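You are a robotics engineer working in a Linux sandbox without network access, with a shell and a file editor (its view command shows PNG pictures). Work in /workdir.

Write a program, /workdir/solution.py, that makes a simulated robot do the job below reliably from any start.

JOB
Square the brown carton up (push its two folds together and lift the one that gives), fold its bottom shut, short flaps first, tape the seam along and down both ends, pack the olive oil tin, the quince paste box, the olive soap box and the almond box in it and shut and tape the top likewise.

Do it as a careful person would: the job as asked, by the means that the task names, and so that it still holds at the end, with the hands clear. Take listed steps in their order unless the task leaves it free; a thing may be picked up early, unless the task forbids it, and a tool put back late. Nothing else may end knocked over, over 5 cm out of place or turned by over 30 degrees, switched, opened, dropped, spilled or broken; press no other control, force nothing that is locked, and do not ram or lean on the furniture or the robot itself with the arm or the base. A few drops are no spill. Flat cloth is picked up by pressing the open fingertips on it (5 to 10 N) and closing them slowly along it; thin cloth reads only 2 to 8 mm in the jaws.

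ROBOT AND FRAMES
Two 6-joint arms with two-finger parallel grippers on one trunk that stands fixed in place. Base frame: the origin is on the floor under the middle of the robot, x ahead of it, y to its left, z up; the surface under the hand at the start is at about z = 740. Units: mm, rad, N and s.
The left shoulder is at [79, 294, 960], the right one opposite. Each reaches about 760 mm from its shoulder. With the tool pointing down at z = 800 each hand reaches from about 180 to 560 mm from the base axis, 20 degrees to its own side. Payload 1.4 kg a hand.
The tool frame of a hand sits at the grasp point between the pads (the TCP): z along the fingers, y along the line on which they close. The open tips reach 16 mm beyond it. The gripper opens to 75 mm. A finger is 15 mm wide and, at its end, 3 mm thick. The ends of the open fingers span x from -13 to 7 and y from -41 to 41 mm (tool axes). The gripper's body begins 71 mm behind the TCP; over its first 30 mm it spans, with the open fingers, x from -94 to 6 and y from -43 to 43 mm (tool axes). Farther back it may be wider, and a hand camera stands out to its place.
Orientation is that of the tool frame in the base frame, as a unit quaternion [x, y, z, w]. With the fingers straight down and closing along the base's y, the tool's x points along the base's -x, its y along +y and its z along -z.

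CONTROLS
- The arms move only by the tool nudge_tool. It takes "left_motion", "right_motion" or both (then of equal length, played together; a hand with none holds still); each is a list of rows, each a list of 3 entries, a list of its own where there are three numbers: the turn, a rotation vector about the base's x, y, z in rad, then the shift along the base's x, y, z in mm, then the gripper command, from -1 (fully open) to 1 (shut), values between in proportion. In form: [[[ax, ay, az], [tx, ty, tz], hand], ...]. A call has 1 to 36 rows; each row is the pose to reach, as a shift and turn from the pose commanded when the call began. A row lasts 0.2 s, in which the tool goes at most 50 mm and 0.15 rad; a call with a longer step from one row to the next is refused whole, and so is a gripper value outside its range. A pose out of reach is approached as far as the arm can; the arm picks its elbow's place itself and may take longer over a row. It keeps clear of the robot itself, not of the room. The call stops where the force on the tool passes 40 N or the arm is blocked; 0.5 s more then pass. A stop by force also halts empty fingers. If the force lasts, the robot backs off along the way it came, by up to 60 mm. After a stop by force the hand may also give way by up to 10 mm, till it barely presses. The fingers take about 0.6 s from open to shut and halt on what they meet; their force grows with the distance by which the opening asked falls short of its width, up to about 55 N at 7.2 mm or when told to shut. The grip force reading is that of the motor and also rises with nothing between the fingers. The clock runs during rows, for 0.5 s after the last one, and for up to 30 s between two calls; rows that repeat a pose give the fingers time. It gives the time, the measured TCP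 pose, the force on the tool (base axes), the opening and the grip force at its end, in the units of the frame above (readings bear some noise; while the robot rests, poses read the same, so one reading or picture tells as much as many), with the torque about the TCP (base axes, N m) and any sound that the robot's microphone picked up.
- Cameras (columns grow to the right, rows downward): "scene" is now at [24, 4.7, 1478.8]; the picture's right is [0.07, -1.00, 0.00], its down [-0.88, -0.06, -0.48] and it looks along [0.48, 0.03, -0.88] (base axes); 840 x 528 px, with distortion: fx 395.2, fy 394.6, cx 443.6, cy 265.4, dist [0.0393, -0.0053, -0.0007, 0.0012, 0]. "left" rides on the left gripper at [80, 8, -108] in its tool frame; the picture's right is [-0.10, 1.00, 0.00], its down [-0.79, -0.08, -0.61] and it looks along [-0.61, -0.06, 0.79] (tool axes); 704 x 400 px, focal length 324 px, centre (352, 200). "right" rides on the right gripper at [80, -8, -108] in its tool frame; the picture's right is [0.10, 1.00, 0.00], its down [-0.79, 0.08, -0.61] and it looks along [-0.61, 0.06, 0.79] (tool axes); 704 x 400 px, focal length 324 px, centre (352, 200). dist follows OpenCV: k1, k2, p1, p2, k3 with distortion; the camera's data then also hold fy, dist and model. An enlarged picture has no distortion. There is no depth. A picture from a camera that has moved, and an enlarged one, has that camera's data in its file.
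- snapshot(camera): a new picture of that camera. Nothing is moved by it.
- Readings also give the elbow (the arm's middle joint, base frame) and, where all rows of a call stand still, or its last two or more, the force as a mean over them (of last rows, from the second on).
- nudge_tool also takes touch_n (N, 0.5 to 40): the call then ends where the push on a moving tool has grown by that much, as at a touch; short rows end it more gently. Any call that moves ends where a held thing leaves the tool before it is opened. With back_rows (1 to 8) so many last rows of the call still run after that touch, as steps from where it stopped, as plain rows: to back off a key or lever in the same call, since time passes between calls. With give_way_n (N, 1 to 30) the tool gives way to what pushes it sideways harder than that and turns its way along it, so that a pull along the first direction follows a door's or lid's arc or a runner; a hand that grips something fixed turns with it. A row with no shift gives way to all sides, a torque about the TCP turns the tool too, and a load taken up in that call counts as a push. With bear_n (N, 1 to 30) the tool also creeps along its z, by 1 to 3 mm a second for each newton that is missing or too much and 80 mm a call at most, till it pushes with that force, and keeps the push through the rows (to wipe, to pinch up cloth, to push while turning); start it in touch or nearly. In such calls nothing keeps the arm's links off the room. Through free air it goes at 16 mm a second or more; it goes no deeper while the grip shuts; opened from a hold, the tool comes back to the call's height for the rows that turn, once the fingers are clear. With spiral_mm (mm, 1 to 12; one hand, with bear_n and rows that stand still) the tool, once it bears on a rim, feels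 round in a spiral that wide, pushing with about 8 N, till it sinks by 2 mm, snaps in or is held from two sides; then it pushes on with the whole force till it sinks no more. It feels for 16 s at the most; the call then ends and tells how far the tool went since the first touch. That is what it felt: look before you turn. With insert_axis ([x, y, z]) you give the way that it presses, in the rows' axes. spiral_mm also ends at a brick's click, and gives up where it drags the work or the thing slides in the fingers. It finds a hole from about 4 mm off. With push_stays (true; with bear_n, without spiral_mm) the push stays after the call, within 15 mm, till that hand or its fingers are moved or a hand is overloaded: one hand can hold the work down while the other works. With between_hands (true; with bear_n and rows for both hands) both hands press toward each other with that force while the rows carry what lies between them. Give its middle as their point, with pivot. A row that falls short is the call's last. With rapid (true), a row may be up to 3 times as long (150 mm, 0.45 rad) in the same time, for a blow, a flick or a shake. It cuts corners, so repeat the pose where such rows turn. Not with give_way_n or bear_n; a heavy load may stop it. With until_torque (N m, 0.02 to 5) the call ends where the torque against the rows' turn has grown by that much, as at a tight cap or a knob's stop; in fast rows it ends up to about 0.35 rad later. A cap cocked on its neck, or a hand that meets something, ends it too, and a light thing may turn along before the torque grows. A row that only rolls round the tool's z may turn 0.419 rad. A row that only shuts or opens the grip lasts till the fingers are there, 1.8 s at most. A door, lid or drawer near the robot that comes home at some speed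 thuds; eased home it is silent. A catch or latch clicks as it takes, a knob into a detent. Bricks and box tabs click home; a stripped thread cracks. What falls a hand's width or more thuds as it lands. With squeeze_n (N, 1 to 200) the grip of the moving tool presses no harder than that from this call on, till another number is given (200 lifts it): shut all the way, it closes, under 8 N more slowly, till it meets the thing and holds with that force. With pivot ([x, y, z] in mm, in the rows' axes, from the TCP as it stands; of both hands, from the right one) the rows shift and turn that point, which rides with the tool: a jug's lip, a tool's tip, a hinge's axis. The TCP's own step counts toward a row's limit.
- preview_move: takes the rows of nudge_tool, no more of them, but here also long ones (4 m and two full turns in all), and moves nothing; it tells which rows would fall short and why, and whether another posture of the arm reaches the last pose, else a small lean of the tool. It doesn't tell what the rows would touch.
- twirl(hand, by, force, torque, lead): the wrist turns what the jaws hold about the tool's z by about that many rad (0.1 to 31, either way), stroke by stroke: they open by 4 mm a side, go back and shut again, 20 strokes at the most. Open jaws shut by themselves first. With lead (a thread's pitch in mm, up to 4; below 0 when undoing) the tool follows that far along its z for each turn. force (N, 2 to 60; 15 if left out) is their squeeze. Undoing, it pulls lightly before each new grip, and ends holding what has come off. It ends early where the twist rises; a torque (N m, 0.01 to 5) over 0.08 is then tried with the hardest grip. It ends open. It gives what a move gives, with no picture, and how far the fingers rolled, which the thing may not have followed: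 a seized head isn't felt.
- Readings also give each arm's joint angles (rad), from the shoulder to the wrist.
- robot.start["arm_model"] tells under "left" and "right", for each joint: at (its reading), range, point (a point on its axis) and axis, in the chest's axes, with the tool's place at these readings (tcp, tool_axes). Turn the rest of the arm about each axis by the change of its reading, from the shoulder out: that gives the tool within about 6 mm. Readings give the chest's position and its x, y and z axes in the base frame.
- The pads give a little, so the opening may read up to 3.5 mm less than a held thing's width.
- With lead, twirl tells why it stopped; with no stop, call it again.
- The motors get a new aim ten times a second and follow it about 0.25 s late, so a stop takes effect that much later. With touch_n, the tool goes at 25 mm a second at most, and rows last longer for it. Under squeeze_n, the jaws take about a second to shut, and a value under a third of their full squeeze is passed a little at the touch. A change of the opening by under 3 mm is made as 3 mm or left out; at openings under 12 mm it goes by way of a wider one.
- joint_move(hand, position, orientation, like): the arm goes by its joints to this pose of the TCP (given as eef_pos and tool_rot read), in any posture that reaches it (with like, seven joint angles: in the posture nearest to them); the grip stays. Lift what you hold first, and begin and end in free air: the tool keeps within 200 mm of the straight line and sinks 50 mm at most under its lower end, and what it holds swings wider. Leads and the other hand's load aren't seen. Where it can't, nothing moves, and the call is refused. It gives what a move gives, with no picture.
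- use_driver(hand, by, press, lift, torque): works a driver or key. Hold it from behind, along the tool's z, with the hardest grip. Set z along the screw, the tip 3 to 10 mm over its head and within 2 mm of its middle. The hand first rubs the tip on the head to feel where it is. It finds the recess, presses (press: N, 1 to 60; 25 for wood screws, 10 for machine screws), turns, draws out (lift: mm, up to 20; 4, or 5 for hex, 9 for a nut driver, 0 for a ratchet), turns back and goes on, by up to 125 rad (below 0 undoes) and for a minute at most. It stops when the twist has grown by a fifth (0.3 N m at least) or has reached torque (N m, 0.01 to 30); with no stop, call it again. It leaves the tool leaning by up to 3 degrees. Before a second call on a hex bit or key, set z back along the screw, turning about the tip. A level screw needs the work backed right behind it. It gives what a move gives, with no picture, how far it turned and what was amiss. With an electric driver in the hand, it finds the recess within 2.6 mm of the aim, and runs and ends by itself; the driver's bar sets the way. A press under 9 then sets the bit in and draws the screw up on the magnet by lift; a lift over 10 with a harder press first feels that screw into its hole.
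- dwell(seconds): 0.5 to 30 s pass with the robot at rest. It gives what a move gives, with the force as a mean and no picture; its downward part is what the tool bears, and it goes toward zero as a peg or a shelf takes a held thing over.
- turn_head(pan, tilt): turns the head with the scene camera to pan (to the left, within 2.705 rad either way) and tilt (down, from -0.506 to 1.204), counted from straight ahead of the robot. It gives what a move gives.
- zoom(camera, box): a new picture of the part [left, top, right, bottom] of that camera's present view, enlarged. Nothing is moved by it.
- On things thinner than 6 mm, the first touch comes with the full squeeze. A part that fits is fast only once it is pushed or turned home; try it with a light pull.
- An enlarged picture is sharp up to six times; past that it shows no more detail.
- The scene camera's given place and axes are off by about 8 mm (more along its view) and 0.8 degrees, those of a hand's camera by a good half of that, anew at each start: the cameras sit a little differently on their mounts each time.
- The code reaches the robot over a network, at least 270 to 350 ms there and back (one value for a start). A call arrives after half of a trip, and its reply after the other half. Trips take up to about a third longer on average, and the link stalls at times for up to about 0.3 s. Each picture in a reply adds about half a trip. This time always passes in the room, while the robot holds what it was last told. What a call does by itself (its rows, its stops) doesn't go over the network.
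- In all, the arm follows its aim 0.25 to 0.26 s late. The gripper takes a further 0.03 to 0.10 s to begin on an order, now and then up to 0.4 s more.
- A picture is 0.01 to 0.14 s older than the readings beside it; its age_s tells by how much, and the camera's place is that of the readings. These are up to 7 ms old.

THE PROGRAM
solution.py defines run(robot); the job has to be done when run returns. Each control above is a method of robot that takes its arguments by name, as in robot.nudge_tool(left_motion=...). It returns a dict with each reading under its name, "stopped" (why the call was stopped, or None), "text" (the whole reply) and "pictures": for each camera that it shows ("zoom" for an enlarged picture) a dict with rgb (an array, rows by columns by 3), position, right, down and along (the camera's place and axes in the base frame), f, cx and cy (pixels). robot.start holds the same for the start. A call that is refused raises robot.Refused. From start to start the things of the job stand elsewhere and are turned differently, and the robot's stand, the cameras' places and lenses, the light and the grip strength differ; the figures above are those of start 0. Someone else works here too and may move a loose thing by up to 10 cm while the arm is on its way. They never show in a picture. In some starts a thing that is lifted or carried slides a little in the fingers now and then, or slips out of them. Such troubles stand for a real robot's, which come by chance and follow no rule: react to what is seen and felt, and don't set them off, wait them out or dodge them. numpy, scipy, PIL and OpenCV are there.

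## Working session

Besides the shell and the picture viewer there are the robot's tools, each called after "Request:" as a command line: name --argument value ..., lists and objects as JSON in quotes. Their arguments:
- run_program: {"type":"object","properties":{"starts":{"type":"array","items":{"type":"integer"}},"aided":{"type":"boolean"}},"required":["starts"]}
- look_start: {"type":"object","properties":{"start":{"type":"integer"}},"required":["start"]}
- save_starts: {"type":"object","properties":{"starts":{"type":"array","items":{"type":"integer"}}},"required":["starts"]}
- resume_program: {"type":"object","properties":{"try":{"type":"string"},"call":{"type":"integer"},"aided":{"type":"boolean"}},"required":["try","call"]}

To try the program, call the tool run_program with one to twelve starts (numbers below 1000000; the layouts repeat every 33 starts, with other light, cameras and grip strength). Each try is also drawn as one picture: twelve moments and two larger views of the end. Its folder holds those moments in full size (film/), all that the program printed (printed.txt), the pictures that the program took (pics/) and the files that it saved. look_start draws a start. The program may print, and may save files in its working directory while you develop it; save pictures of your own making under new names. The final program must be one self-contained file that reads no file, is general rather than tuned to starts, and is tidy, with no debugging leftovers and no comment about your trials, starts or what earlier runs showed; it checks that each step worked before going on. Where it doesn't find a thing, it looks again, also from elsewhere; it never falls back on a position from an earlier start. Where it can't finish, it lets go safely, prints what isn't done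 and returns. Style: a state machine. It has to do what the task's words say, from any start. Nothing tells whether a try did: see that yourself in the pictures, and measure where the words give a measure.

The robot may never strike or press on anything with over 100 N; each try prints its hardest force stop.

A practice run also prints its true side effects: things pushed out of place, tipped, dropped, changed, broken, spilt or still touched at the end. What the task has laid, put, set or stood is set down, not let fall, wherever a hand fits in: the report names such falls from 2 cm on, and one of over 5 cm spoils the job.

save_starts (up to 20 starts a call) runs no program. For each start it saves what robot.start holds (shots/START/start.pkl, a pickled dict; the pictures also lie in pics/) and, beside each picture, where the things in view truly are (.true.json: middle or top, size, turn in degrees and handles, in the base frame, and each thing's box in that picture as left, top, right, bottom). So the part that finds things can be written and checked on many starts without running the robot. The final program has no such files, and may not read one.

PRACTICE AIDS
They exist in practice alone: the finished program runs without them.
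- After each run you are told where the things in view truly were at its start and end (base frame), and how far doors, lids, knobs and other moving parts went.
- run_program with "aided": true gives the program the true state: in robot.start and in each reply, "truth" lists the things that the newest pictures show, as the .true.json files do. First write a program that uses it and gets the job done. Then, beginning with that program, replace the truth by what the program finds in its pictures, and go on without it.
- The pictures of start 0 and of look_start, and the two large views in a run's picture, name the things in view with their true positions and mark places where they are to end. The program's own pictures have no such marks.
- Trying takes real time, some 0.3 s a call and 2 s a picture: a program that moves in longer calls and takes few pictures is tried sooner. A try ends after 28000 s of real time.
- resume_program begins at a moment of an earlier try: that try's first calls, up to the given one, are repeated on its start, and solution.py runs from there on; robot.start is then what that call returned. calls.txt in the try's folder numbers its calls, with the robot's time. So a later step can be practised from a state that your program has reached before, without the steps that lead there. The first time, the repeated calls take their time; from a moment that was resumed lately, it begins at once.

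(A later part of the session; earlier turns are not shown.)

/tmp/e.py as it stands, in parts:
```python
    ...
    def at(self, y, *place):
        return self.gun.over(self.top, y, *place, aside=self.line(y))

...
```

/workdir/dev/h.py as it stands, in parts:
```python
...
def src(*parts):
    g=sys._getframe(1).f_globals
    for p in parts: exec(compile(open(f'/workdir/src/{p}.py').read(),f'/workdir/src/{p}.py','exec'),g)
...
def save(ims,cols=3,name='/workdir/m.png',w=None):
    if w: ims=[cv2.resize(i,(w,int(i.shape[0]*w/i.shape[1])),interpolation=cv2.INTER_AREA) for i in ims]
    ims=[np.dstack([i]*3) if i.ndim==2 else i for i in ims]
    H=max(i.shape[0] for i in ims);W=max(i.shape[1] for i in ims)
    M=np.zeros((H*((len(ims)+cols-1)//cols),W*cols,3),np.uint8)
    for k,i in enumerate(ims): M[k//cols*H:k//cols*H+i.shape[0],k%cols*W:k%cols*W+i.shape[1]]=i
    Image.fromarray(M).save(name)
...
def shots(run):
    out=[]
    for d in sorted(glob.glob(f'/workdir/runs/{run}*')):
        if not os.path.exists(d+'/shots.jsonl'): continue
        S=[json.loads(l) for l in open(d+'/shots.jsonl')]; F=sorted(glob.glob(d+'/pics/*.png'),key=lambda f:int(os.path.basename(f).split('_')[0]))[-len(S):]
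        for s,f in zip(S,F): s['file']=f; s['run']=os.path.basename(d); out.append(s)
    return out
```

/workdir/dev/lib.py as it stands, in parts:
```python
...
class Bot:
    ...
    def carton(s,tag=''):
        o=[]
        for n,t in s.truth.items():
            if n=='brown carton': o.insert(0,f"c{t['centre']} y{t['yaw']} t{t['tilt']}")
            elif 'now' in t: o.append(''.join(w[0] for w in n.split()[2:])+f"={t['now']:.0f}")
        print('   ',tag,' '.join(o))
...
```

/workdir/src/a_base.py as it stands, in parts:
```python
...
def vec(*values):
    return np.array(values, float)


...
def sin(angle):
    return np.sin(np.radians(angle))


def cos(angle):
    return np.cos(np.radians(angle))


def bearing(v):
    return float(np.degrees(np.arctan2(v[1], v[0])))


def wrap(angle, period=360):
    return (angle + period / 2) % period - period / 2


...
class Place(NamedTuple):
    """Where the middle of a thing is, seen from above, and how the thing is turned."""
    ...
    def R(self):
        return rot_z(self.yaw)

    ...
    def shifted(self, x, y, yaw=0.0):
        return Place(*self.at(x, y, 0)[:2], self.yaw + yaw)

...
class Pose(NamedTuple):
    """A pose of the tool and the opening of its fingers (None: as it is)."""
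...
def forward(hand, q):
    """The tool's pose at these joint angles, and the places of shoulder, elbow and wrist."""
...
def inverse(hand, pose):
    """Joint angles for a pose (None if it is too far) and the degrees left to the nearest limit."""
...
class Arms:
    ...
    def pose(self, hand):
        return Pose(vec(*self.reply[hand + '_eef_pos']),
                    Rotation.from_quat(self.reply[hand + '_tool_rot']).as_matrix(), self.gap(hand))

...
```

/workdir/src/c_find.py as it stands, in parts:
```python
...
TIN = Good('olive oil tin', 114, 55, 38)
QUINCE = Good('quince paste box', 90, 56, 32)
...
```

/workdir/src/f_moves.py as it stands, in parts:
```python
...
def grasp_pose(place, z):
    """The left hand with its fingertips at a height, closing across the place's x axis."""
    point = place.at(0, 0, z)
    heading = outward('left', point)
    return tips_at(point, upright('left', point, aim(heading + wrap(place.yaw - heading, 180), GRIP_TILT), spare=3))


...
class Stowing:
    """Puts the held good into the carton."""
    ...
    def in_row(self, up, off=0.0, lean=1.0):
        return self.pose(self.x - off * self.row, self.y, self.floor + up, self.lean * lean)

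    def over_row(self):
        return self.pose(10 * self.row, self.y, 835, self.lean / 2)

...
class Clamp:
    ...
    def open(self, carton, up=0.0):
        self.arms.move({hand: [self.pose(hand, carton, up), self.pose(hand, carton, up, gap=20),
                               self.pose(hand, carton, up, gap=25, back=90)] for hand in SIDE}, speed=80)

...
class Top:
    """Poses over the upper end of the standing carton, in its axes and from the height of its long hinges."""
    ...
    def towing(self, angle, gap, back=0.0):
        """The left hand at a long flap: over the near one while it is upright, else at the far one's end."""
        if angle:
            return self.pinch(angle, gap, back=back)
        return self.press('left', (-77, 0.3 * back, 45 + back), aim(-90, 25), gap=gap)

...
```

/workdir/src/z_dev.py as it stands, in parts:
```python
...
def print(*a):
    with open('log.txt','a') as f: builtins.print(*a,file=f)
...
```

View /workdir/m.png

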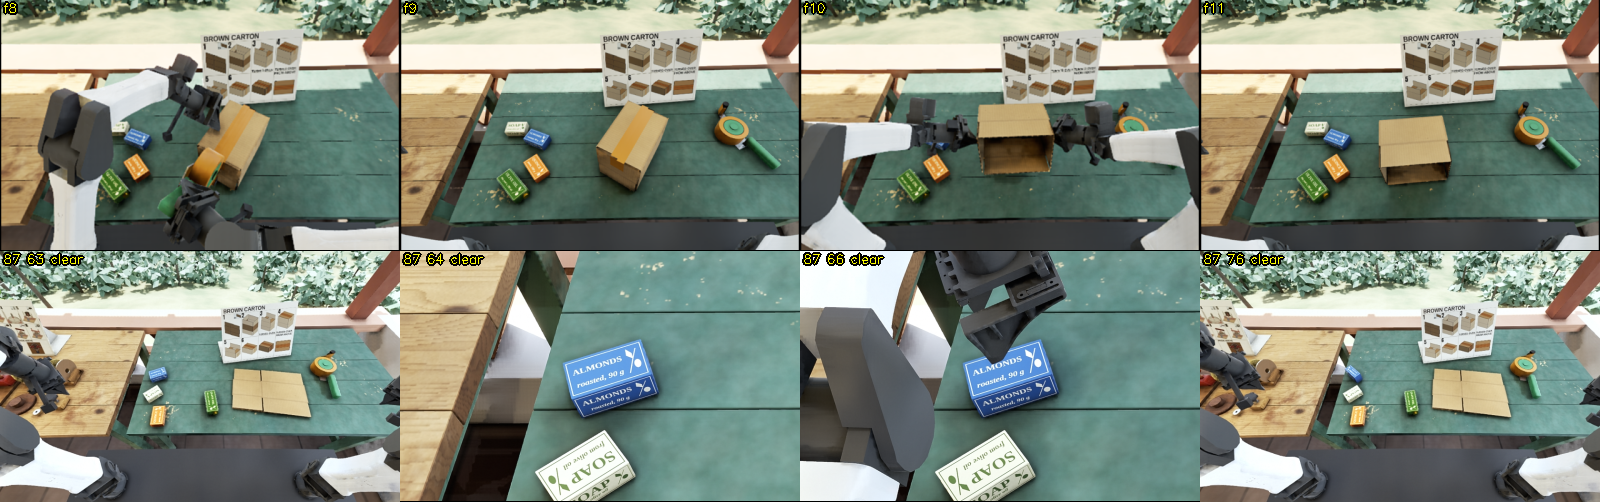

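```bash
cd /workdir; python3 - <<'EOF'
from PIL import Image
im=Image.open('runs/165_start66/film/10_607s.png'); print(im.size)
w,h=im.size; im.crop((int(w*.3),int(h*.3),int(w*.8),int(h*.8))).resize((1100,690),Image.LANCZOS).save('m.png')
EOF
cd dev; python3 - <<'EOF'
from h import *
src('a_base','b_pic','c_find','d_eyes','e_plan','f_moves')
EOF
cat ../src/a_base.py
```

```text
(640, 400)
"""Squares up the brown carton, tapes its bottom, packs the four goods and tapes its top.

Lengths are in mm, forces in N and angles in degrees, all in the robot's base frame unless said otherwise.
"""
import re
from collections import Counter
from contextlib import suppress
from itertools import product
from typing import NamedTuple

import cv2
import numpy as np
from scipy import ndimage
from scipy.optimize import least_squares
from scipy.spatial.transform import Rotation

# ---------------------------------------------------------------------------------------------- geometry

TABLE = 740.0
X, Y, Z = np.eye(3)
SIDE = {'left': 1.0, 'right': -1.0}
ramp = np.interp


class Trouble(Exception):
    """A step did not go as planned."""


def vec(*values):
    return np.array(values, float)


def norm(v):
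    return float(np.linalg.norm(v))


def unit(v):
    return np.asarray(v, float) / norm(v)


def sin(angle):
    return np.sin(np.radians(angle))


def cos(angle):
    return np.cos(np.radians(angle))


def bearing(v):
    return float(np.degrees(np.arctan2(v[1], v[0])))


def wrap(angle, period=360):
    return (angle + period / 2) % period - period / 2


def rot_x(angle):
    c, s = cos(angle), sin(angle)
    return np.array([[1, 0, 0], [0, c, -s], [0, s, c]])


def rot_y(angle):
    c, s = cos(angle), sin(angle)
    return np.array([[c, 0, s], [0, 1, 0], [-s, 0, c]])


def rot_z(angle):
    c, s = cos(angle), sin(angle)
    return np.array([[c, -s, 0], [s, c, 0], [0, 0, 1]])


def rot(axis, angle):
    return Rotation.from_rotvec(unit(axis) * np.radians(angle)).as_matrix()


def rotvec(matrix):
    return Rotation.from_matrix(matrix).as_rotvec()


class Place(NamedTuple):
    """Where the middle of a thing is, seen from above, and how the thing is turned."""
    x: float
    y: float
    yaw: float

    @property
    def xy(self):
        return vec(self.x, self.y)

    @property
    def R(self):
        return rot_z(self.yaw)

    def at(self, x, y, z):
        """The point with these coordinates in the thing's axes; z is the height over the floor."""
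        return vec(self.x, self.y, 0) + self.R @ vec(x, y, z)

    def local(self, points):
        return (np.asarray(points) - vec(self.x, self.y, 0)) @ self.R

    def shifted(self, x, y, yaw=0.0):
        return Place(*self.at(x, y, 0)[:2], self.yaw + yaw)

    def toward(self, other, share):
        return Place(*(np.array(self) + (np.array(other) - np.array(self)) * share))

    def near(self, other, mm, degrees):
        return norm(self.xy - other.xy) <= mm and abs(wrap(self.yaw - other.yaw, 180)) <= degrees


class Pose(NamedTuple):
    """A pose of the tool and the opening of its fingers (None: as it is)."""
    p: np.ndarray
    R: np.ndarray
    gap: float = None

    def moved(self, shift):
        return self._replace(p=self.p + shift)

    def opened(self, gap):
        return self._replace(gap=gap)

    @property
    def tips(self):
        return self.p + self.R[:, 2] * TIP


# ---------------------------------------------------------------------------------------------- the arms

TIP = 16.0
OPEN, SHUT = 75.0, 0.0
DOWN = rot_y(180)
SHOULDER = {hand: vec(60, 300 * side, 960) for hand, side in SIDE.items()}
UPPER_ARM, FOREARM, WRIST = 264.0, np.hypot(245, 60), 74.0
ELBOW_BEND = bearing((245, 60))
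LEAST_BEND = 16.0  # With a straighter elbow, the force readings run wild.
HAND = vec(44, 0, 166.3)
JOINT_MIN = np.degrees([-2.583, -1.536, 0.035, -1.536, 0.035, -2.059])
JOINT_MAX = np.degrees([3.019, 2.059, 3.054, 1.536, 3.107, 2.059])
JOINT_STIFFNESS = np.radians([80, 80, 80, 10, 10, 10])  # N m a degree


def forward(hand, q):
    """The tool's pose at these joint angles, and the places of shoulder, elbow and wrist."""
    mirror = -SIDE[hand]
    base = rot_z(mirror * q[0])
    shoulder = SHOULDER[hand] + base @ X * 20
    elbow = shoulder + base @ rot_y(q[1]) @ Z * UPPER_ARM
    wrist = elbow + base @ rot_y(q[1] + q[2] - ELBOW_BEND) @ Z * FOREARM
    pitched = base @ rot_y(q[1] + q[2] + q[3])
    centre = wrist + pitched @ Z * WRIST
    R = pitched @ rot_x(mirror * (q[4] - 90)) @ rot_z(mirror * q[5])
    return Pose(centre + R @ HAND, R), (shoulder, elbow, wrist, centre)


def inverse(hand, pose):
    """Joint angles for a pose (None if it is too far) and the degrees left to the nearest limit."""
    mirror = -SIDE[hand]
    d = pose.p - pose.R @ HAND - SHOULDER[hand]
    swing = bearing(d)
    M = rot_z(-swing) @ pose.R
    pitch = wrap(bearing((M[2, 2], M[0, 2])) - 123) + 123
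    yaw = -np.degrees(np.arcsin(np.clip(M[1, 2], -1, 1)))
    roll = bearing((rot_x(-yaw) @ rot_y(-pitch) @ M)[:, 0])
    out, up = norm(d[:2]) - 20 - WRIST * sin(pitch), d[2] - WRIST * cos(pitch)
    lack = np.hypot(out, up) - UPPER_ARM - FOREARM
    if lack > 0:
        return None, -LEAST_BEND - lack
    bend = np.degrees(np.arccos(max(-1, (out ** 2 + up ** 2 - UPPER_ARM ** 2 - FOREARM ** 2)
                                    / (2 * UPPER_ARM * FOREARM))))
    lift = bearing((up, out)) - bearing((UPPER_ARM + FOREARM * cos(bend), FOREARM * sin(bend)))
    elbow = bend + ELBOW_BEND
    q = vec(mirror * swing, lift, elbow, pitch - lift - elbow, mirror * yaw + 90, mirror * roll)
    return q, min(np.min(q - JOINT_MIN), np.min(JOINT_MAX - q), bend - LEAST_BEND)


def margin(hand, pose):
    return inverse(hand, pose)[1]


def reachable(hand, pose):
    """The pose itself, or one near it that the arm can take."""
    q, left = inverse(hand, pose)
    if left >= 1.7:
        return pose
    while q is None or q[2] - ELBOW_BEND < LEAST_BEND + 2:
        pose = pose.moved(-2 * unit(pose.p - pose.R @ HAND - SHOULDER[hand]))
        q, left = inverse(hand, pose)
    return forward(hand, np.clip(q, JOINT_MIN + 1.8, JOINT_MAX - 1.8))[0].opened(pose.gap)


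def loaded(hand, pose, *loads):
    """The command under which the soft arm rests at the pose while it exerts the loads (force, point)."""
    pose = reachable(hand, pose)
    q = inverse(hand, pose)[0]
    force = sum(f for f, _ in loads)
    moment = sum(np.cross(point - pose.p, f) for f, point in loads)
    torques = []
    for step in np.degrees(np.eye(6) * 1e-5):
        other = forward(hand, q + step)[0]
        torques.append(((other.p - pose.p) @ force + rotvec(other.R @ pose.R.T) @ moment) / 1e-2)
    return forward(hand, q + vec(*torques) / JOINT_STIFFNESS)[0].opened(pose.gap)


def tips_at(point, R, gap=None):
    return Pose(point - R[:, 2] * TIP, R, gap)


def pressing(hand, point, R, force, gap=None):
    """The command that makes the fingertips push with a force at a point."""
    return loaded(hand, tips_at(point, R, gap), (force, point))


def aim(heading, tilt, lean=0.0):
    """The tool tilted from straight down toward a heading, and leaned sideways."""
    return rot_z(heading) @ rot_x(lean) @ rot_y(-tilt) @ DOWN


def outward(hand, point):
    return bearing(point[:2] - SHOULDER[hand][:2])


def upright(hand, point, R, least=0.0, spare=7.0):
    """R, tilted away from the shoulder as little as it takes to put the fingertips at a point."""
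    axis = -rot_z(outward(hand, point)) @ Y
    for tilt in np.arange(least, 72):
        tilted = rot(axis, tilt) @ R
        if margin(hand, tips_at(point, tilted)) > spare:
            break
    return tilted


def hull(pose):
    """Points on the outline of a hand."""
    half = (OPEN if pose.gap is None else pose.gap) / 2 + 3
    points = [(-44 + 40 * cos(a), 40 * sin(a), z) for a in range(0, 360, 60) for z in (-110, -170, -210)]
    for s in (-1, 1):
        for t in (0, 0.3, 0.6, 1):
            points += [(-13 - 79 * t, s * (half + 10 * t), 16 - 70 * t), (7, s * (half + 28 * t), 16 - 76 * t)]
        points += [(x, 43 * s, z) for x in (-94, -44, 6) for z in (-73, -101)]
        points += [(x, 30 * s, z) for x in (65, 100) for z in (-105, -140)]
    return pose.p + np.array(points) @ pose.R.T


class Arms:
    """Moves the hands along waypoints and keeps track of what they were last told."""

    def __init__(self, robot):
        self.robot = robot
        self.reply = robot.start
        self.told = {hand: self.pose(hand) for hand in SIDE}
        self.adrift, self.sounds = set(), set()

    def pose(self, hand):
        return Pose(vec(*self.reply[hand + '_eef_pos']),
                    Rotation.from_quat(self.reply[hand + '_tool_rot']).as_matrix(), self.gap(hand))

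    def gap(self, hand):
        return self.reply[hand + '_grip_width']

    def force(self, hand):
        return vec(*self.reply[hand + '_contact_force'])

    def heard(self):
        """The sounds of the tape since this was last asked."""
        sounds, self.sounds = self.sounds, set()
        return sounds

    def lag(self, hand):
        return self.told[hand].p - self.pose(hand).p

    def move(self, paths, speed=150, turn=35, hold=0, **options):
        """Takes each hand through its pose or list of poses, in step, and rests for `hold` rows."""
        rows = self._rows(paths, min(speed * 0.2, 48), min(turn * 0.2, 8.3), hold)
        while any(rows.values()):
            motions = {hand + '_motion': [self._row(hand, pose) for pose in poses[:36]] for hand, poses in rows.items()}
            self._call(self.robot.nudge_tool, **motions, **options)
            self.sounds.update(re.findall(r'\b(?:rip|snap)\b', self.reply['text']))
            short = re.search(r'out of reach.*?row (\d+).*?short by ([\d.]+) mm', self.reply['text'])
            done = int(short[1]) if short else 36
            self.told.update({hand: poses[:done][-1] for hand, poses in rows.items()})
            rows = {hand: poses[done:] for hand, poses in rows.items()}
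            if self.reply['stopped']:
                self.told = {hand: self.pose(hand).opened(pose.gap) for hand, pose in self.told.items()}
                self.adrift.update(SIDE)
                raise Trouble(self.reply['stopped'])
            if short:
                self.adrift.update(rows)
                if float(short[2]) > 25:
                    raise Trouble('a pose was out of reach')

    def _call(self, control, **arguments):
        try:
            self.reply = control(**arguments)
        except self.robot.Refused as refusal:
            raise Trouble(f'a move was refused: {refusal}')

    def _row(self, hand, pose):
        start = self.told[hand]
        return [rotvec(pose.R @ start.R.T).tolist(), (pose.p - start.p).tolist(),
                float(np.clip(1 - 2 * pose.gap / OPEN, -1, 1))]

    def _rows(self, paths, step, turn, hold):
        paths = {hand: [path] if isinstance(path, Pose) else list(path) for hand, path in paths.items()}
        last = {hand: self.told[hand] for hand in paths}
        rows = {hand: [] for hand in paths}
        for k in range(max(map(len, paths.values()))):
            goals = {hand: reachable(hand, path[min(k, len(path) - 1)]) for hand, path in paths.items()}
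            turns = {hand: rotvec(goals[hand].R @ last[hand].R.T) for hand in paths}
            count = int(np.ceil(max(0.5, *(norm(goals[hand].p - last[hand].p) / step for hand in paths),
                                    *(np.degrees(norm(v)) / turn for v in turns.values()))))
            for hand, goal in goals.items():
                start = last[hand]
                gap = start.gap if goal.gap is None else goal.gap
                for share in np.arange(1, count + 1) / count:
                    R = Rotation.from_rotvec(turns[hand] * share).as_matrix() @ start.R
                    rows[hand].append(reachable(hand, Pose(start.p + (goal.p - start.p) * share, R, gap)))
                last[hand] = goal.opened(gap)
        return {hand: poses + poses[-1:] * hold for hand, poses in rows.items()}

    def grip(self, gaps, hold=3, squeeze=200):
        self.move({hand: self.told[hand].opened(gap) for hand, gap in gaps.items()}, hold=hold, squeeze_n=squeeze)

    def anchor(self, hand):
        """Makes the command known again after a stop; the hand must be in free air."""
        if hand in self.adrift:
            pose = self.told[hand]
            self._call(self.robot.joint_move, hand=hand, position=pose.p.tolist(),
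                       orientation=Rotation.from_matrix(pose.R).as_quat().tolist())
            self.adrift.discard(hand)

    def travel(self, goals, height, speed=200, turn=41, hold=1, **options):
        """Takes the hands to their goals by way of the joints, lifted over `height` (a function of points)."""
        self.move({hand: self._arch(hand, goal, height) for hand, goal in goals.items()}, speed, turn, hold, **options)

    def _arch(self, hand, goal, height, steps=12):
        start = self.told[hand]
        q0, q1 = (inverse(hand, reachable(hand, pose))[0] for pose in (start, goal))
        gap = start.gap if goal.gap is None else goal.gap
        poses = [forward(hand, q0 + (q1 - q0) * share)[0].opened(gap if share > 0.5 else max(gap, start.gap))
                 for share in np.linspace(0, 1, steps + 1)]
        lifts = vec(*(max(0, np.max(height(points) - points[:, 2])) for points in map(hull, poses)))
        lifts[[0, -1]] = 0
        index = np.arange(steps + 1)
        for k in np.flatnonzero(lifts):
            lifts = np.maximum(lifts, ramp(index, [0, k, steps], [0, lifts[k], 0]))
        return [pose.moved(Z * lift) for pose, lift in zip(poses[1:], lifts[1:])]


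def rest_pose(hand, heading):
    """A pose to the side, from which the arm hides nothing of the table."""
    heading *= SIDE[hand]
    return Pose(SHOULDER[hand] + rot_z(heading) @ vec(330, 0, 50), aim(heading, 25), SHUT)


REST = {'left': rest_pose('left', 40), 'right': rest_pose('right', 50)}
```

View /workdir/m.png

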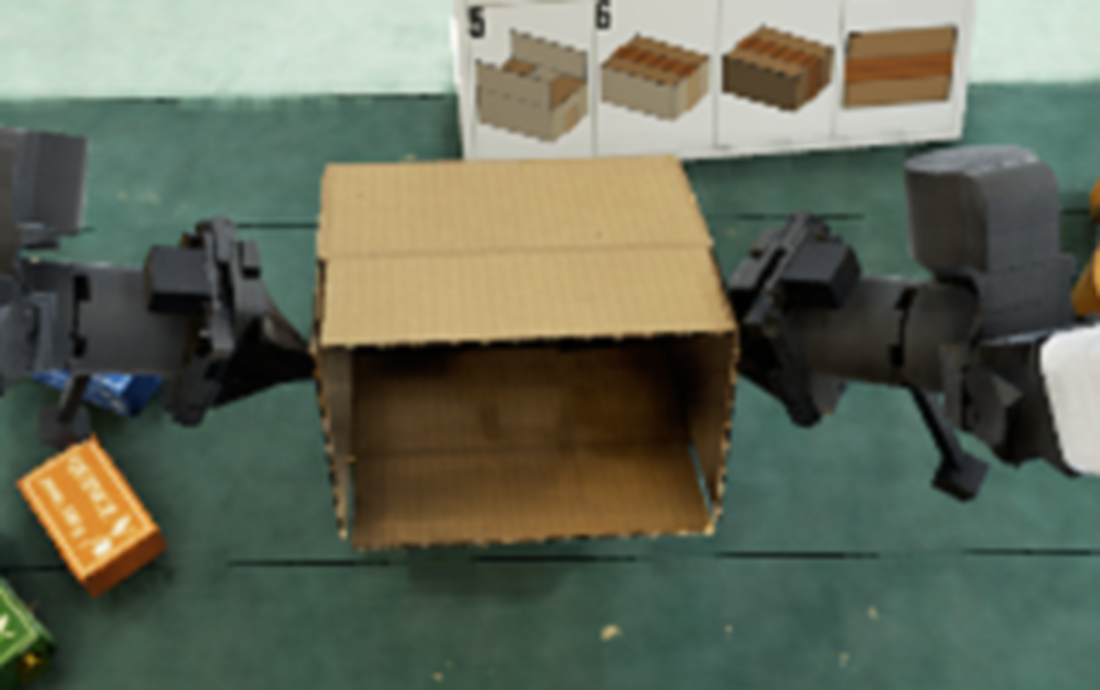

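```bash
cd /workdir/dev; python3 - <<'EOF'
from h import *
src('a_base','b_pic','c_find','d_eyes','e_plan','f_moves')
def rel(p,z=761): return p.R.T@grasp_pose(p,z).R
for a,b in [((567,291,112),(558,303,45)),((454,250,-12),(544,414,0)),((430,93,125),(420,423,0)),((423,150,138),(336,216,0))]:
    a,b=Place(*a),Place(*b)
    for z in (761,823):
        Ra,Rb=grasp_pose(a,z).R,grasp_pose(b,z).R
        D=Rb@Ra.T; up=b.R.T@D@Z
        print(vec(*a),vec(*b),z,'tool z local',100*rel(a,z)[:,2],100*rel(b,z)[:,2],'good up after',np.degrees(np.arcsin(up[:2])), 'hand yaw',bearing(Ra[:,1]),bearing(Rb[:,1]))
for x in (480,500,520,540,560,570):
    print(x,[round(np.degrees(np.arcsin(rel(Place(x,300,y))[1,2]))) for y in (0,30,45,60,85,95,120,150)],[round(np.degrees(np.arcsin(rel(Place(x,300,y))[0,2]))) for y in (0,30,45,60,85,95,120,150)])
EOF
cd ..; grep -E "^(6[4-9]|7[0-5]) " runs/165_start87/calls.txt; ./lg 165_start85 100 | cut -c1-330 | tail -12; cat runs/165_start87/log.txt | sed -n '/^\[319/,/^\[335/p' | cut -c1-300
```

```text
[567. 291. 112.] [558. 303.  45.] 761 tool z local [-12.2   0.  -99.3] [ 12.2  -0.  -99.3] good up after [-0. -0.] hand yaw 21.999999999999996 135.0
[567. 291. 112.] [558. 303.  45.] 823 tool z local [-12.2   0.  -99.3] [ 12.2  -0.  -99.3] good up after [-0. -0.] hand yaw 21.999999999999996 135.0
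[454. 250. -12.] [544. 414.   0.] 761 tool z local [ 12.2  -0.  -99.3] [ 12.2   0.  -99.3] good up after [0. 0.] hand yaw 78.0 90.00000000000001
[454. 250. -12.] [544. 414.   0.] 823 tool z local [ 12.2  -0.  -99.3] [ 12.2   0.  -99.3] good up after [0. 0.] hand yaw 78.0 90.00000000000001
[430.  93. 125.] [420. 423.   0.] 761 tool z local [-12.2   0.  -99.3] [ 12.2  -0.  -99.3] good up after [0. 0.] hand yaw 35.00000000000001 90.0
[430.  93. 125.] [420. 423.   0.] 823 tool z local [-12.2   0.  -99.3] [ 12.2  -0.  -99.3] good up after [0. 0.] hand yaw 35.00000000000001 90.0
[423. 150. 138.] [336. 216.   0.] 761 tool z local [-12.2  -0.  -99.3] [ 12.2  -0.  -99.3] good up after [0. 0.] hand yaw 48.000000000000014 90.0
[423. 150. 138.] [336. 216.   0.] 823 tool z local [-12.2  -0.  -99.3] [ 12.2  -0.  -99.3] good up after [0. 0.] hand yaw 48.000000000000014 90.0
480 [0, 0, 0, 0, 0, 0, 0, 0] [7, 7, 7, 7, 7, -7, -7, -7]
500 [0, 0, 0, 0, 0, 0, 0, 0] [7, 7, 7, 7, 7, -7, -7, -7]
520 [0, 0, 0, 0, 0, 0, 0, 0] [7, 7, 7, 7, 7, -7, -7, -7]
540 [0, 0, 0, 0, 0, 0, 0, 0] [7, 7, 7, 7, 7, -7, -7, -7]
560 [0, 0, 0, 0, 0, 0, 0, 0] [7, 7, 7, 7, 7, -7, -7, -7]
570 [0, 0, 0, 0, 0, 0, 0, 0] [7, 7, 7, 7, 7, -7, -7, -7]
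64 135.6 s zoom
65 141.7 s nudge_tool
66 142.1 s zoom
67 143.9 s nudge_tool
68 145.6 s nudge_tool
69 149.4 s nudge_tool
70 151.2 s nudge_tool
71 157.1 s nudge_tool
72 159.8 s nudge_tool
73 161.7 s nudge_tool
74 163.3 s nudge_tool
75 166.7 s nudge_tool
[361] stow
[369] pack | [418 16 -1] g0.82 ltf=0 
[371] fold_short | [418 16 -1] g0.81 ltf=0 
[381] fold_short | [470 -67 5] g0.82 rtf=0
[397] fold_long | [469 -73 6] g0.87 
[421] take_gun | [473 -73 5] g0.90  |!! take_gun: the fingers missed a flap
[430] take_gun | [477 -87 1] g0.89  |!! take_gun: the fingers missed a flap
[438] take_gun | [481 -99 -3] g0.89  |!! take_gun: the fingers missed a flap
[446] take_gun | [486 -110 -9] err [4.3 -6.9 1.8] g0.88 t90 rtf=89 rw=88 BAD |!! take_gun: the fingers missed a flap
[454] take_gun | [487 -120 -12] g0.88 rtf=89 
[464] take_gun | [447 -65 54] g0.92 
[473] take_gun |<run_path>.Halt: loop
[319 t752] stow
   >> 323 the left forearm leant on something, up to 6 N
   >> 324 the left forearm leant on something, up to 6 N
   >> 325 the left forearm leant on something, up to 15 N stopped in row 2 (left hand): the arm was blocked; the commanded pose is now the measured one
stow: stopped in row 2 (left hand): the arm was blocked; the commanded pose is now the measured one
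[331 t785] look_for_good
    carton [427.  17.   1.] err [ 1.2 -4.7  2. ] g0.94  t90 ltf=-0 lw=87 
[335 t788] pack
```

```bash
cd /workdir; ls runs/165_start87 | grep -v state_; grep -E "^(31[6-9]|32[0-9]|33[01]) " runs/165_start87/calls.txt; ls runs/165_start87/film; grep -l "leant" runs/1[3-6]*/log.txt | while read f; do echo $f $(grep -B3 "leant" $f | grep -E "^\[|leant" | cut -c1-70 | tr '\n' '|' | cut -c1-300); done; cd dev; python3 - <<'EOF'
from h import *
src('a_base','b_pic','c_find','d_eyes','e_plan','f_moves')
for c in (Place(425,16,2),Place(420,12,0)):
  for g in (TIN,QUINCE):
    s=Stowing(None,g,c)
    for n,p in (('935',s.pose(0,-10,935)),('845',s.pose(0,-15,845)),('over',s.over_row()),('in12',s.in_row(12)),('in-8',s.in_row(-8,2))):
        q,m=inverse('left',p); print(g.name[:6],n,q,round(m,1),*[x.round() for x in forward('left',q)[1][1:]])
EOF
```

```text
calls.txt
film
film.png
log.txt
pics
printed.txt
shots.jsonl
solution.py
316 746.0 s nudge_tool
317 747.7 s nudge_tool
318 750.7 s nudge_tool
319 752.5 s nudge_tool
320 756.0 s nudge_tool
321 760.2 s nudge_tool
322 762.2 s nudge_tool
323 765.2 s nudge_tool
324 766.9 s nudge_tool
325 767.9 s nudge_tool
326 773.8 s nudge_tool
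327 775.4 s nudge_tool
328 777.4 s nudge_tool
329 783.2 s nudge_tool
330 784.3 s joint_move
331 785.3 s joint_move
00_0s.png
01_36s.png
02_84s.png
03_167s.png
04_263s.png
05_464s.png
06_584s.png
07_783s.png
08_792s.png
09_996s.png
10_1172s.png
11_1309s.png
runs/130_start52/log.txt [265 t660] pack|[275 t681] stow| >> 280 the left forearm leant on something, up to 5 N| >> 281 the left forearm leant on something, up to 5 N|
runs/156_start64/log.txt >> 205 the left forearm leant on something, up to 7 N heard: rip, r| >> 456 the left forearm leant on something, up to 5 N| >> 457 the left forearm leant on something, up to 9 N heard: rip|
runs/156_start66/log.txt >> 302 right hand out of reach, approached as far as the arm can: r| >> 303 the right forearm leant on something, up to 10 N| >> 304 the right forearm leant on something, up to 14 N| >> 305 the right forearm leant on something, up to 5 N| >> 306 the right forearm leant on something, up to
runs/162_start77/log.txt [264 t634] stow| >> 270 the left forearm leant on something, up to 5 N|
runs/165_start85/log.txt [279 t652] pack|[289 t675] stow| >> 294 the left forearm leant on something, up to 5 N|
runs/165_start87/log.txt [319 t752] stow| >> 323 the left forearm leant on something, up to 6 N| >> 324 the left forearm leant on something, up to 6 N| >> 325 the left forearm leant on something, up to 15 N stopped in r|
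olive  935 [ 40.8  43.3  46.   78.9  85.1 -47. ] 9.1 [ 212.  168. 1152.] [ 397.    9. 1215.] [ 408.   -1. 1143.]
olive  845 [ 41.2  52.1  50.8  72.3  84.9 -46.6] 15.7 [ 232.  150. 1122.] [ 422.  -16. 1126.] [ 426.  -20. 1052.]
olive  over [ 40.9  58.4  41.5  79.7  80.8 -46.7] 8.3 [ 245.  140. 1098.] [ 436.  -25. 1115.] [ 436.  -25. 1041.]
olive  in12 [ 41.5  60.6  55.5  67.8  76.7 -46.2] 20.2 [ 247.  135. 1090.] [ 432.  -29. 1036.] [428. -25. 962.]
olive  in-8 [ 41.3  62.6  56.3  65.1  76.7 -46.4] 22.9 [ 251.  132. 1082.] [ 434.  -29. 1016.] [430. -25. 942.]
quince 935 [ 40.8  44.6  45.1  79.5  85.1 -47. ] 8.5 [ 215.  166. 1148.] [ 400.    6. 1209.] [ 411.   -3. 1137.]
quince 845 [ 41.2  52.1  52.2  70.9  84.9 -46.6] 17.1 [ 232.  150. 1122.] [ 422.  -16. 1120.] [ 426.  -20. 1046.]
quince over [ 43.   47.3  63.8  58.1  90.9 -45.6] 29.9 [ 216.  154. 1139.] [ 399.  -17. 1107.] [ 410.  -26. 1034.]
quince in12 [ 42.5  52.1  74.6  36.4  96.4 -47.4] 44.9 [ 228.  146. 1122.] [ 399.  -11. 1023.] [415. -26. 953.]
quince in-8 [ 42.7  53.9  76.3  33.   96.5 -47.3] 46.5 [ 231.  142. 1116.] [ 398.  -11. 1003.] [413. -26. 933.]
olive  935 [ 41.7  44.5  43.9  81.   85.  -48.1] 7.0 [ 213.  164. 1148.] [ 395.    2. 1215.] [ 405.   -7. 1143.]
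olive  845 [ 42.   51.4  52.   71.9  84.8 -47.8] 16.2 [ 228.  148. 1125.] [ 415.  -20. 1126.] [ 420.  -24. 1052.]
olive  over [ 41.7  57.6  43.   79.2  80.8 -47.9] 8.8 [ 241.  138. 1101.] [ 429.  -29. 1115.] [ 429.  -29. 1041.]
olive  in12 [ 42.3  60.   56.5  67.6  76.8 -47.4] 20.4 [ 244.  133. 1092.] [ 426.  -33. 1036.] [422. -29. 962.]
olive  in-8 [ 42.2  62.   57.3  64.9  76.8 -47.6] 23.2 [ 248.  130. 1084.] [ 428.  -33. 1016.] [424. -29. 942.]
quince 935 [ 41.7  43.8  46.4  79.1  85.  -48.1] 8.9 [ 212.  165. 1150.] [ 395.    2. 1209.] [ 405.   -7. 1137.]
quince 845 [ 42.   51.4  53.4  70.5  84.8 -47.8] 17.5 [ 228.  148. 1125.] [ 415.  -20. 1120.] [ 420.  -24. 1046.]
quince over [ 43.8  46.6  65.   57.6  90.6 -46.7] 30.4 [ 213.  153. 1141.] [ 393.  -20. 1107.] [ 403.  -29. 1034.]
quince in12 [ 43.4  51.6  75.7  35.8  96.1 -48.6] 45.9 [ 225.  144. 1124.] [ 393.  -15. 1023.] [409. -29. 953.]
quince in-8 [ 43.5  53.4  77.3  32.4  96.1 -48.4] 47.5 [ 228.  140. 1118.] [ 391.  -15. 1003.] [407. -29. 933.]
```

```bash
cd /workdir; sed -n '/^\[397/,$p' runs/165_start85/log.txt | cut -c1-200; cd dev; python3 - <<'EOF'
from h import *
src('a_base','b_pic','c_find','d_eyes','e_plan','f_moves')
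for r in ('162','165'):
  for s in shots(r):
    if s['tag']=='take_gun' and s['end']=='top' and s['poses']['left'][0][1]<300 and s['carton']:
        top=Top(Place(*s['carton']),843); p=Pose(vec(*s['poses']['left'][0]),np.array(s['poses']['left'][1])); g=top.towing(47,36,65)
        t=s['truth']; ang=[round(v['now']) for n,v in t.items() if 'now' in v and 'top flap' in n and ('front' in n or 'back' in n)]
        n=vec(cos(47),0,sin(47)); d=(p.tips-g.tips)@top.carton.R
        c=t.get('brown carton'); tc=Place(*c['centre'][:2],wrap(c['yaw']+90,180)).shifted(-76.7,0) if c else None
        print(s['run'],s['n'],'lag',d,'out %.1f'%(d@n),ang, 'carton err', tc and (top.carton.at(52,85,0)-tc.at(52,85,0))@tc.R)
EOF
cd ..; ./sh 165_start85 3 530 423-448
```

```text
[397 t931] fold_long
    carton [469. -73.   6.] err [ 1.2 -2.1  1.2] g0.87  t90  
[421 t986] take_gun
    carton [473. -73.   5.] err [-0.8 -3.2  0.7] g0.90  t90  
take_gun: the fingers missed a flap
[430 t1012] take_gun
    carton [477. -87.   1.] err [ 1.9 -4.   1.1] g0.89  t90  
take_gun: the fingers missed a flap
[438 t1033] take_gun
    carton [481. -99.  -3.] err [ 3.1 -4.4  1.4] g0.89  t90 rw=88 
take_gun: the fingers missed a flap
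[446 t1053] take_gun
    carton [ 486. -110.   -9.] err [ 4.3 -6.9  1.8] g0.88  t90 rtf=89 rw=88 BAD
take_gun: the fingers missed a flap
[454 t1073] take_gun
    carton [ 487. -120.  -12.] err [-0.6 -5.8  1. ] g0.88  t90 rtf=89 rw=88 
[464 t1096] take_gun
    carton [447. -65.  54.] err [ 0.2 -1.7 -0.1] g0.92  t90  
    gun [ 556. -517.   31.] err [ 1.2 -0.5 -0.5] g0.72 tilt0 
[473 t1117] take_gun
                   ^^^^^^^^^^^^^^^^^^
<run_path>.Halt: loop

162_start74 381 lag [3.  2.2 5. ] out 5.7 [47, 52] carton err [ 0.3 -2.5  0. ]
162_start75 385 lag [3.  2.4 5.9] out 6.4 [47, 50] carton err [-0.9 -2.5  0. ]
162_start76 402 lag [3.3 1.4 3.7] out 5.0 [47, 50] carton err [-1.6 -3.1  0. ]
162_start77 393 lag [3.2 3.2 5.4] out 6.1 [48, 50] carton err [-1.3 -3.4  0. ]
162_start78 437 lag [2.  2.9 4.5] out 4.7 [47, 50] carton err [-2.7 -1.5  0. ]
162_start79 424 lag [4.1 1.5 2.9] out 5.0 [46, 49] carton err [-0.6 -0.6  0. ]
162_start80 409 lag [3.9 1.7 5.5] out 6.7 [48, 50] carton err [-2.8 -1.8  0. ]
162_start82 417 lag [5.9 3.7 4.3] out 7.2 [48, 51] carton err [-2.1 -1.7  0. ]
162_start83 406 lag [2.2 0.5 4.2] out 4.5 [48, 49] carton err [-2.8 -2.8  0. ]
165_start81 429 lag [2.4 2.2 4.6] out 5.0 [48, 49] carton err [-1.4 -1.9  0. ]
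165_start84 392 lag [1.2 1.  5.5] out 4.8 [46, 51] carton err [-2.3 -3.   0. ]
165_start85 425 lag [4.3 1.6 5.1] out 6.6 [46, 50] carton err [-2.1 -2.5  0. ]
165_start85 433 lag [2.2 1.7 6.5] out 6.3 [36, 50] carton err [ 0.2 -3.1  0. ]
165_start85 441 lag [2.5 2.5 4. ] out 4.6 [36, 50] carton err [ 1.3 -3.   0. ]
165_start85 449 lag [1.4 1.9 5.9] out 5.3 [36, 50] carton err [ 2.7 -4.6  0. ]
165_start85 457 lag [-1.2  1.8  5.1] out 2.9 [42, 50] carton err [-0.9 -4.9  0. ]
165_start88 400 lag [3.4 2.2 4.7] out 5.8 [48, 50] carton err [-1.3 -2.5  0. ]
165_start89 392 lag [2.2 1.4 3.8] out 4.3 [46, 50] carton err [-1. -2.  0.]
165_start91 527 lag [3.6 0.5 5. ] out 6.1 [48, 51] carton err [-3.1 -1.7  0. ]
165_start92 382 lag [3.8 2.  4.7] out 6.1 [48, 49] carton err [-0.1 -2.6  0. ]
```

View /workdir/m.png

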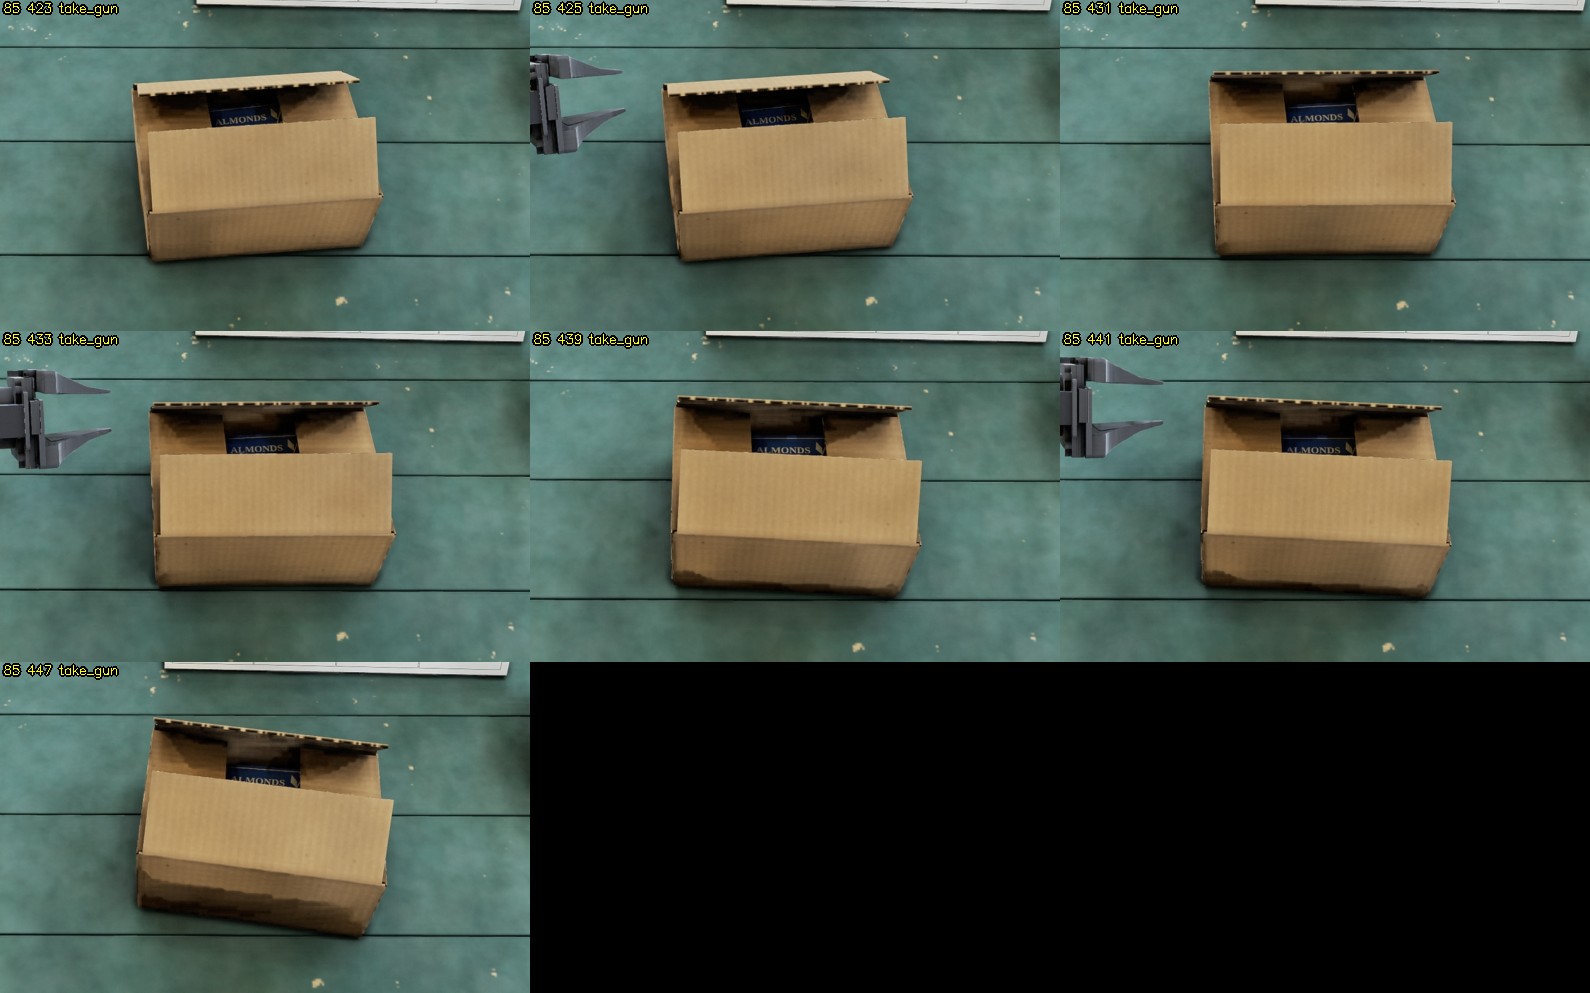

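```bash
cd /workdir; grep -E "^(7[4-9]|8[0-9]|9[0-3]) " runs/165_start90/calls.txt; sed -n '/^\[75/,/^\[93/p' runs/165_start90/log.txt | cut -c1-250; ls runs/165_start90/film; ./sh 165_start90 3 530 75-77 f6 f7 f8 93-95; grep -h "square: " runs/1[2-6]*/log.txt | cut -c1-120 | sort | uniq -c; ls runs | grep -c "^1[2-6]"
```

```text
74 161.1 s nudge_tool
75 161.4 s zoom
76 167.6 s nudge_tool
77 168.0 s zoom
78 169.9 s nudge_tool
79 171.8 s nudge_tool
80 173.9 s nudge_tool
81 176.9 s nudge_tool
82 179.6 s nudge_tool
83 181.6 s nudge_tool
84 183.9 s nudge_tool
85 186.6 s nudge_tool
86 188.3 s nudge_tool
87 190.3 s nudge_tool
88 192.2 s nudge_tool
89 198.1 s nudge_tool
90 199.1 s joint_move
91 200.2 s joint_move
92 206.1 s nudge_tool
93 206.5 s zoom
[75 t161] square
   >> 86 stopped in row 5 (right hand): the force on the tool passed its limit at 40 N (the readings are from after the
square: stopped in row 5 (right hand): the force on the tool passed its limit at 40 N (the readings are from after the stop); the commanded pose is now the measured one
[91 t200] square
    moved! 93
[93 t206] fetch
00_0s.png
01_15s.png
02_43s.png
03_78s.png
04_114s.png
05_161s.png
06_228s.png
07_247s.png
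08_262s.png
09_275s.png
10_291s.png
11_303s.png
      1 square: stopped in row 5 (right hand): the force on the tool passed its limit at 40 N (the readings are from after the s
103
```

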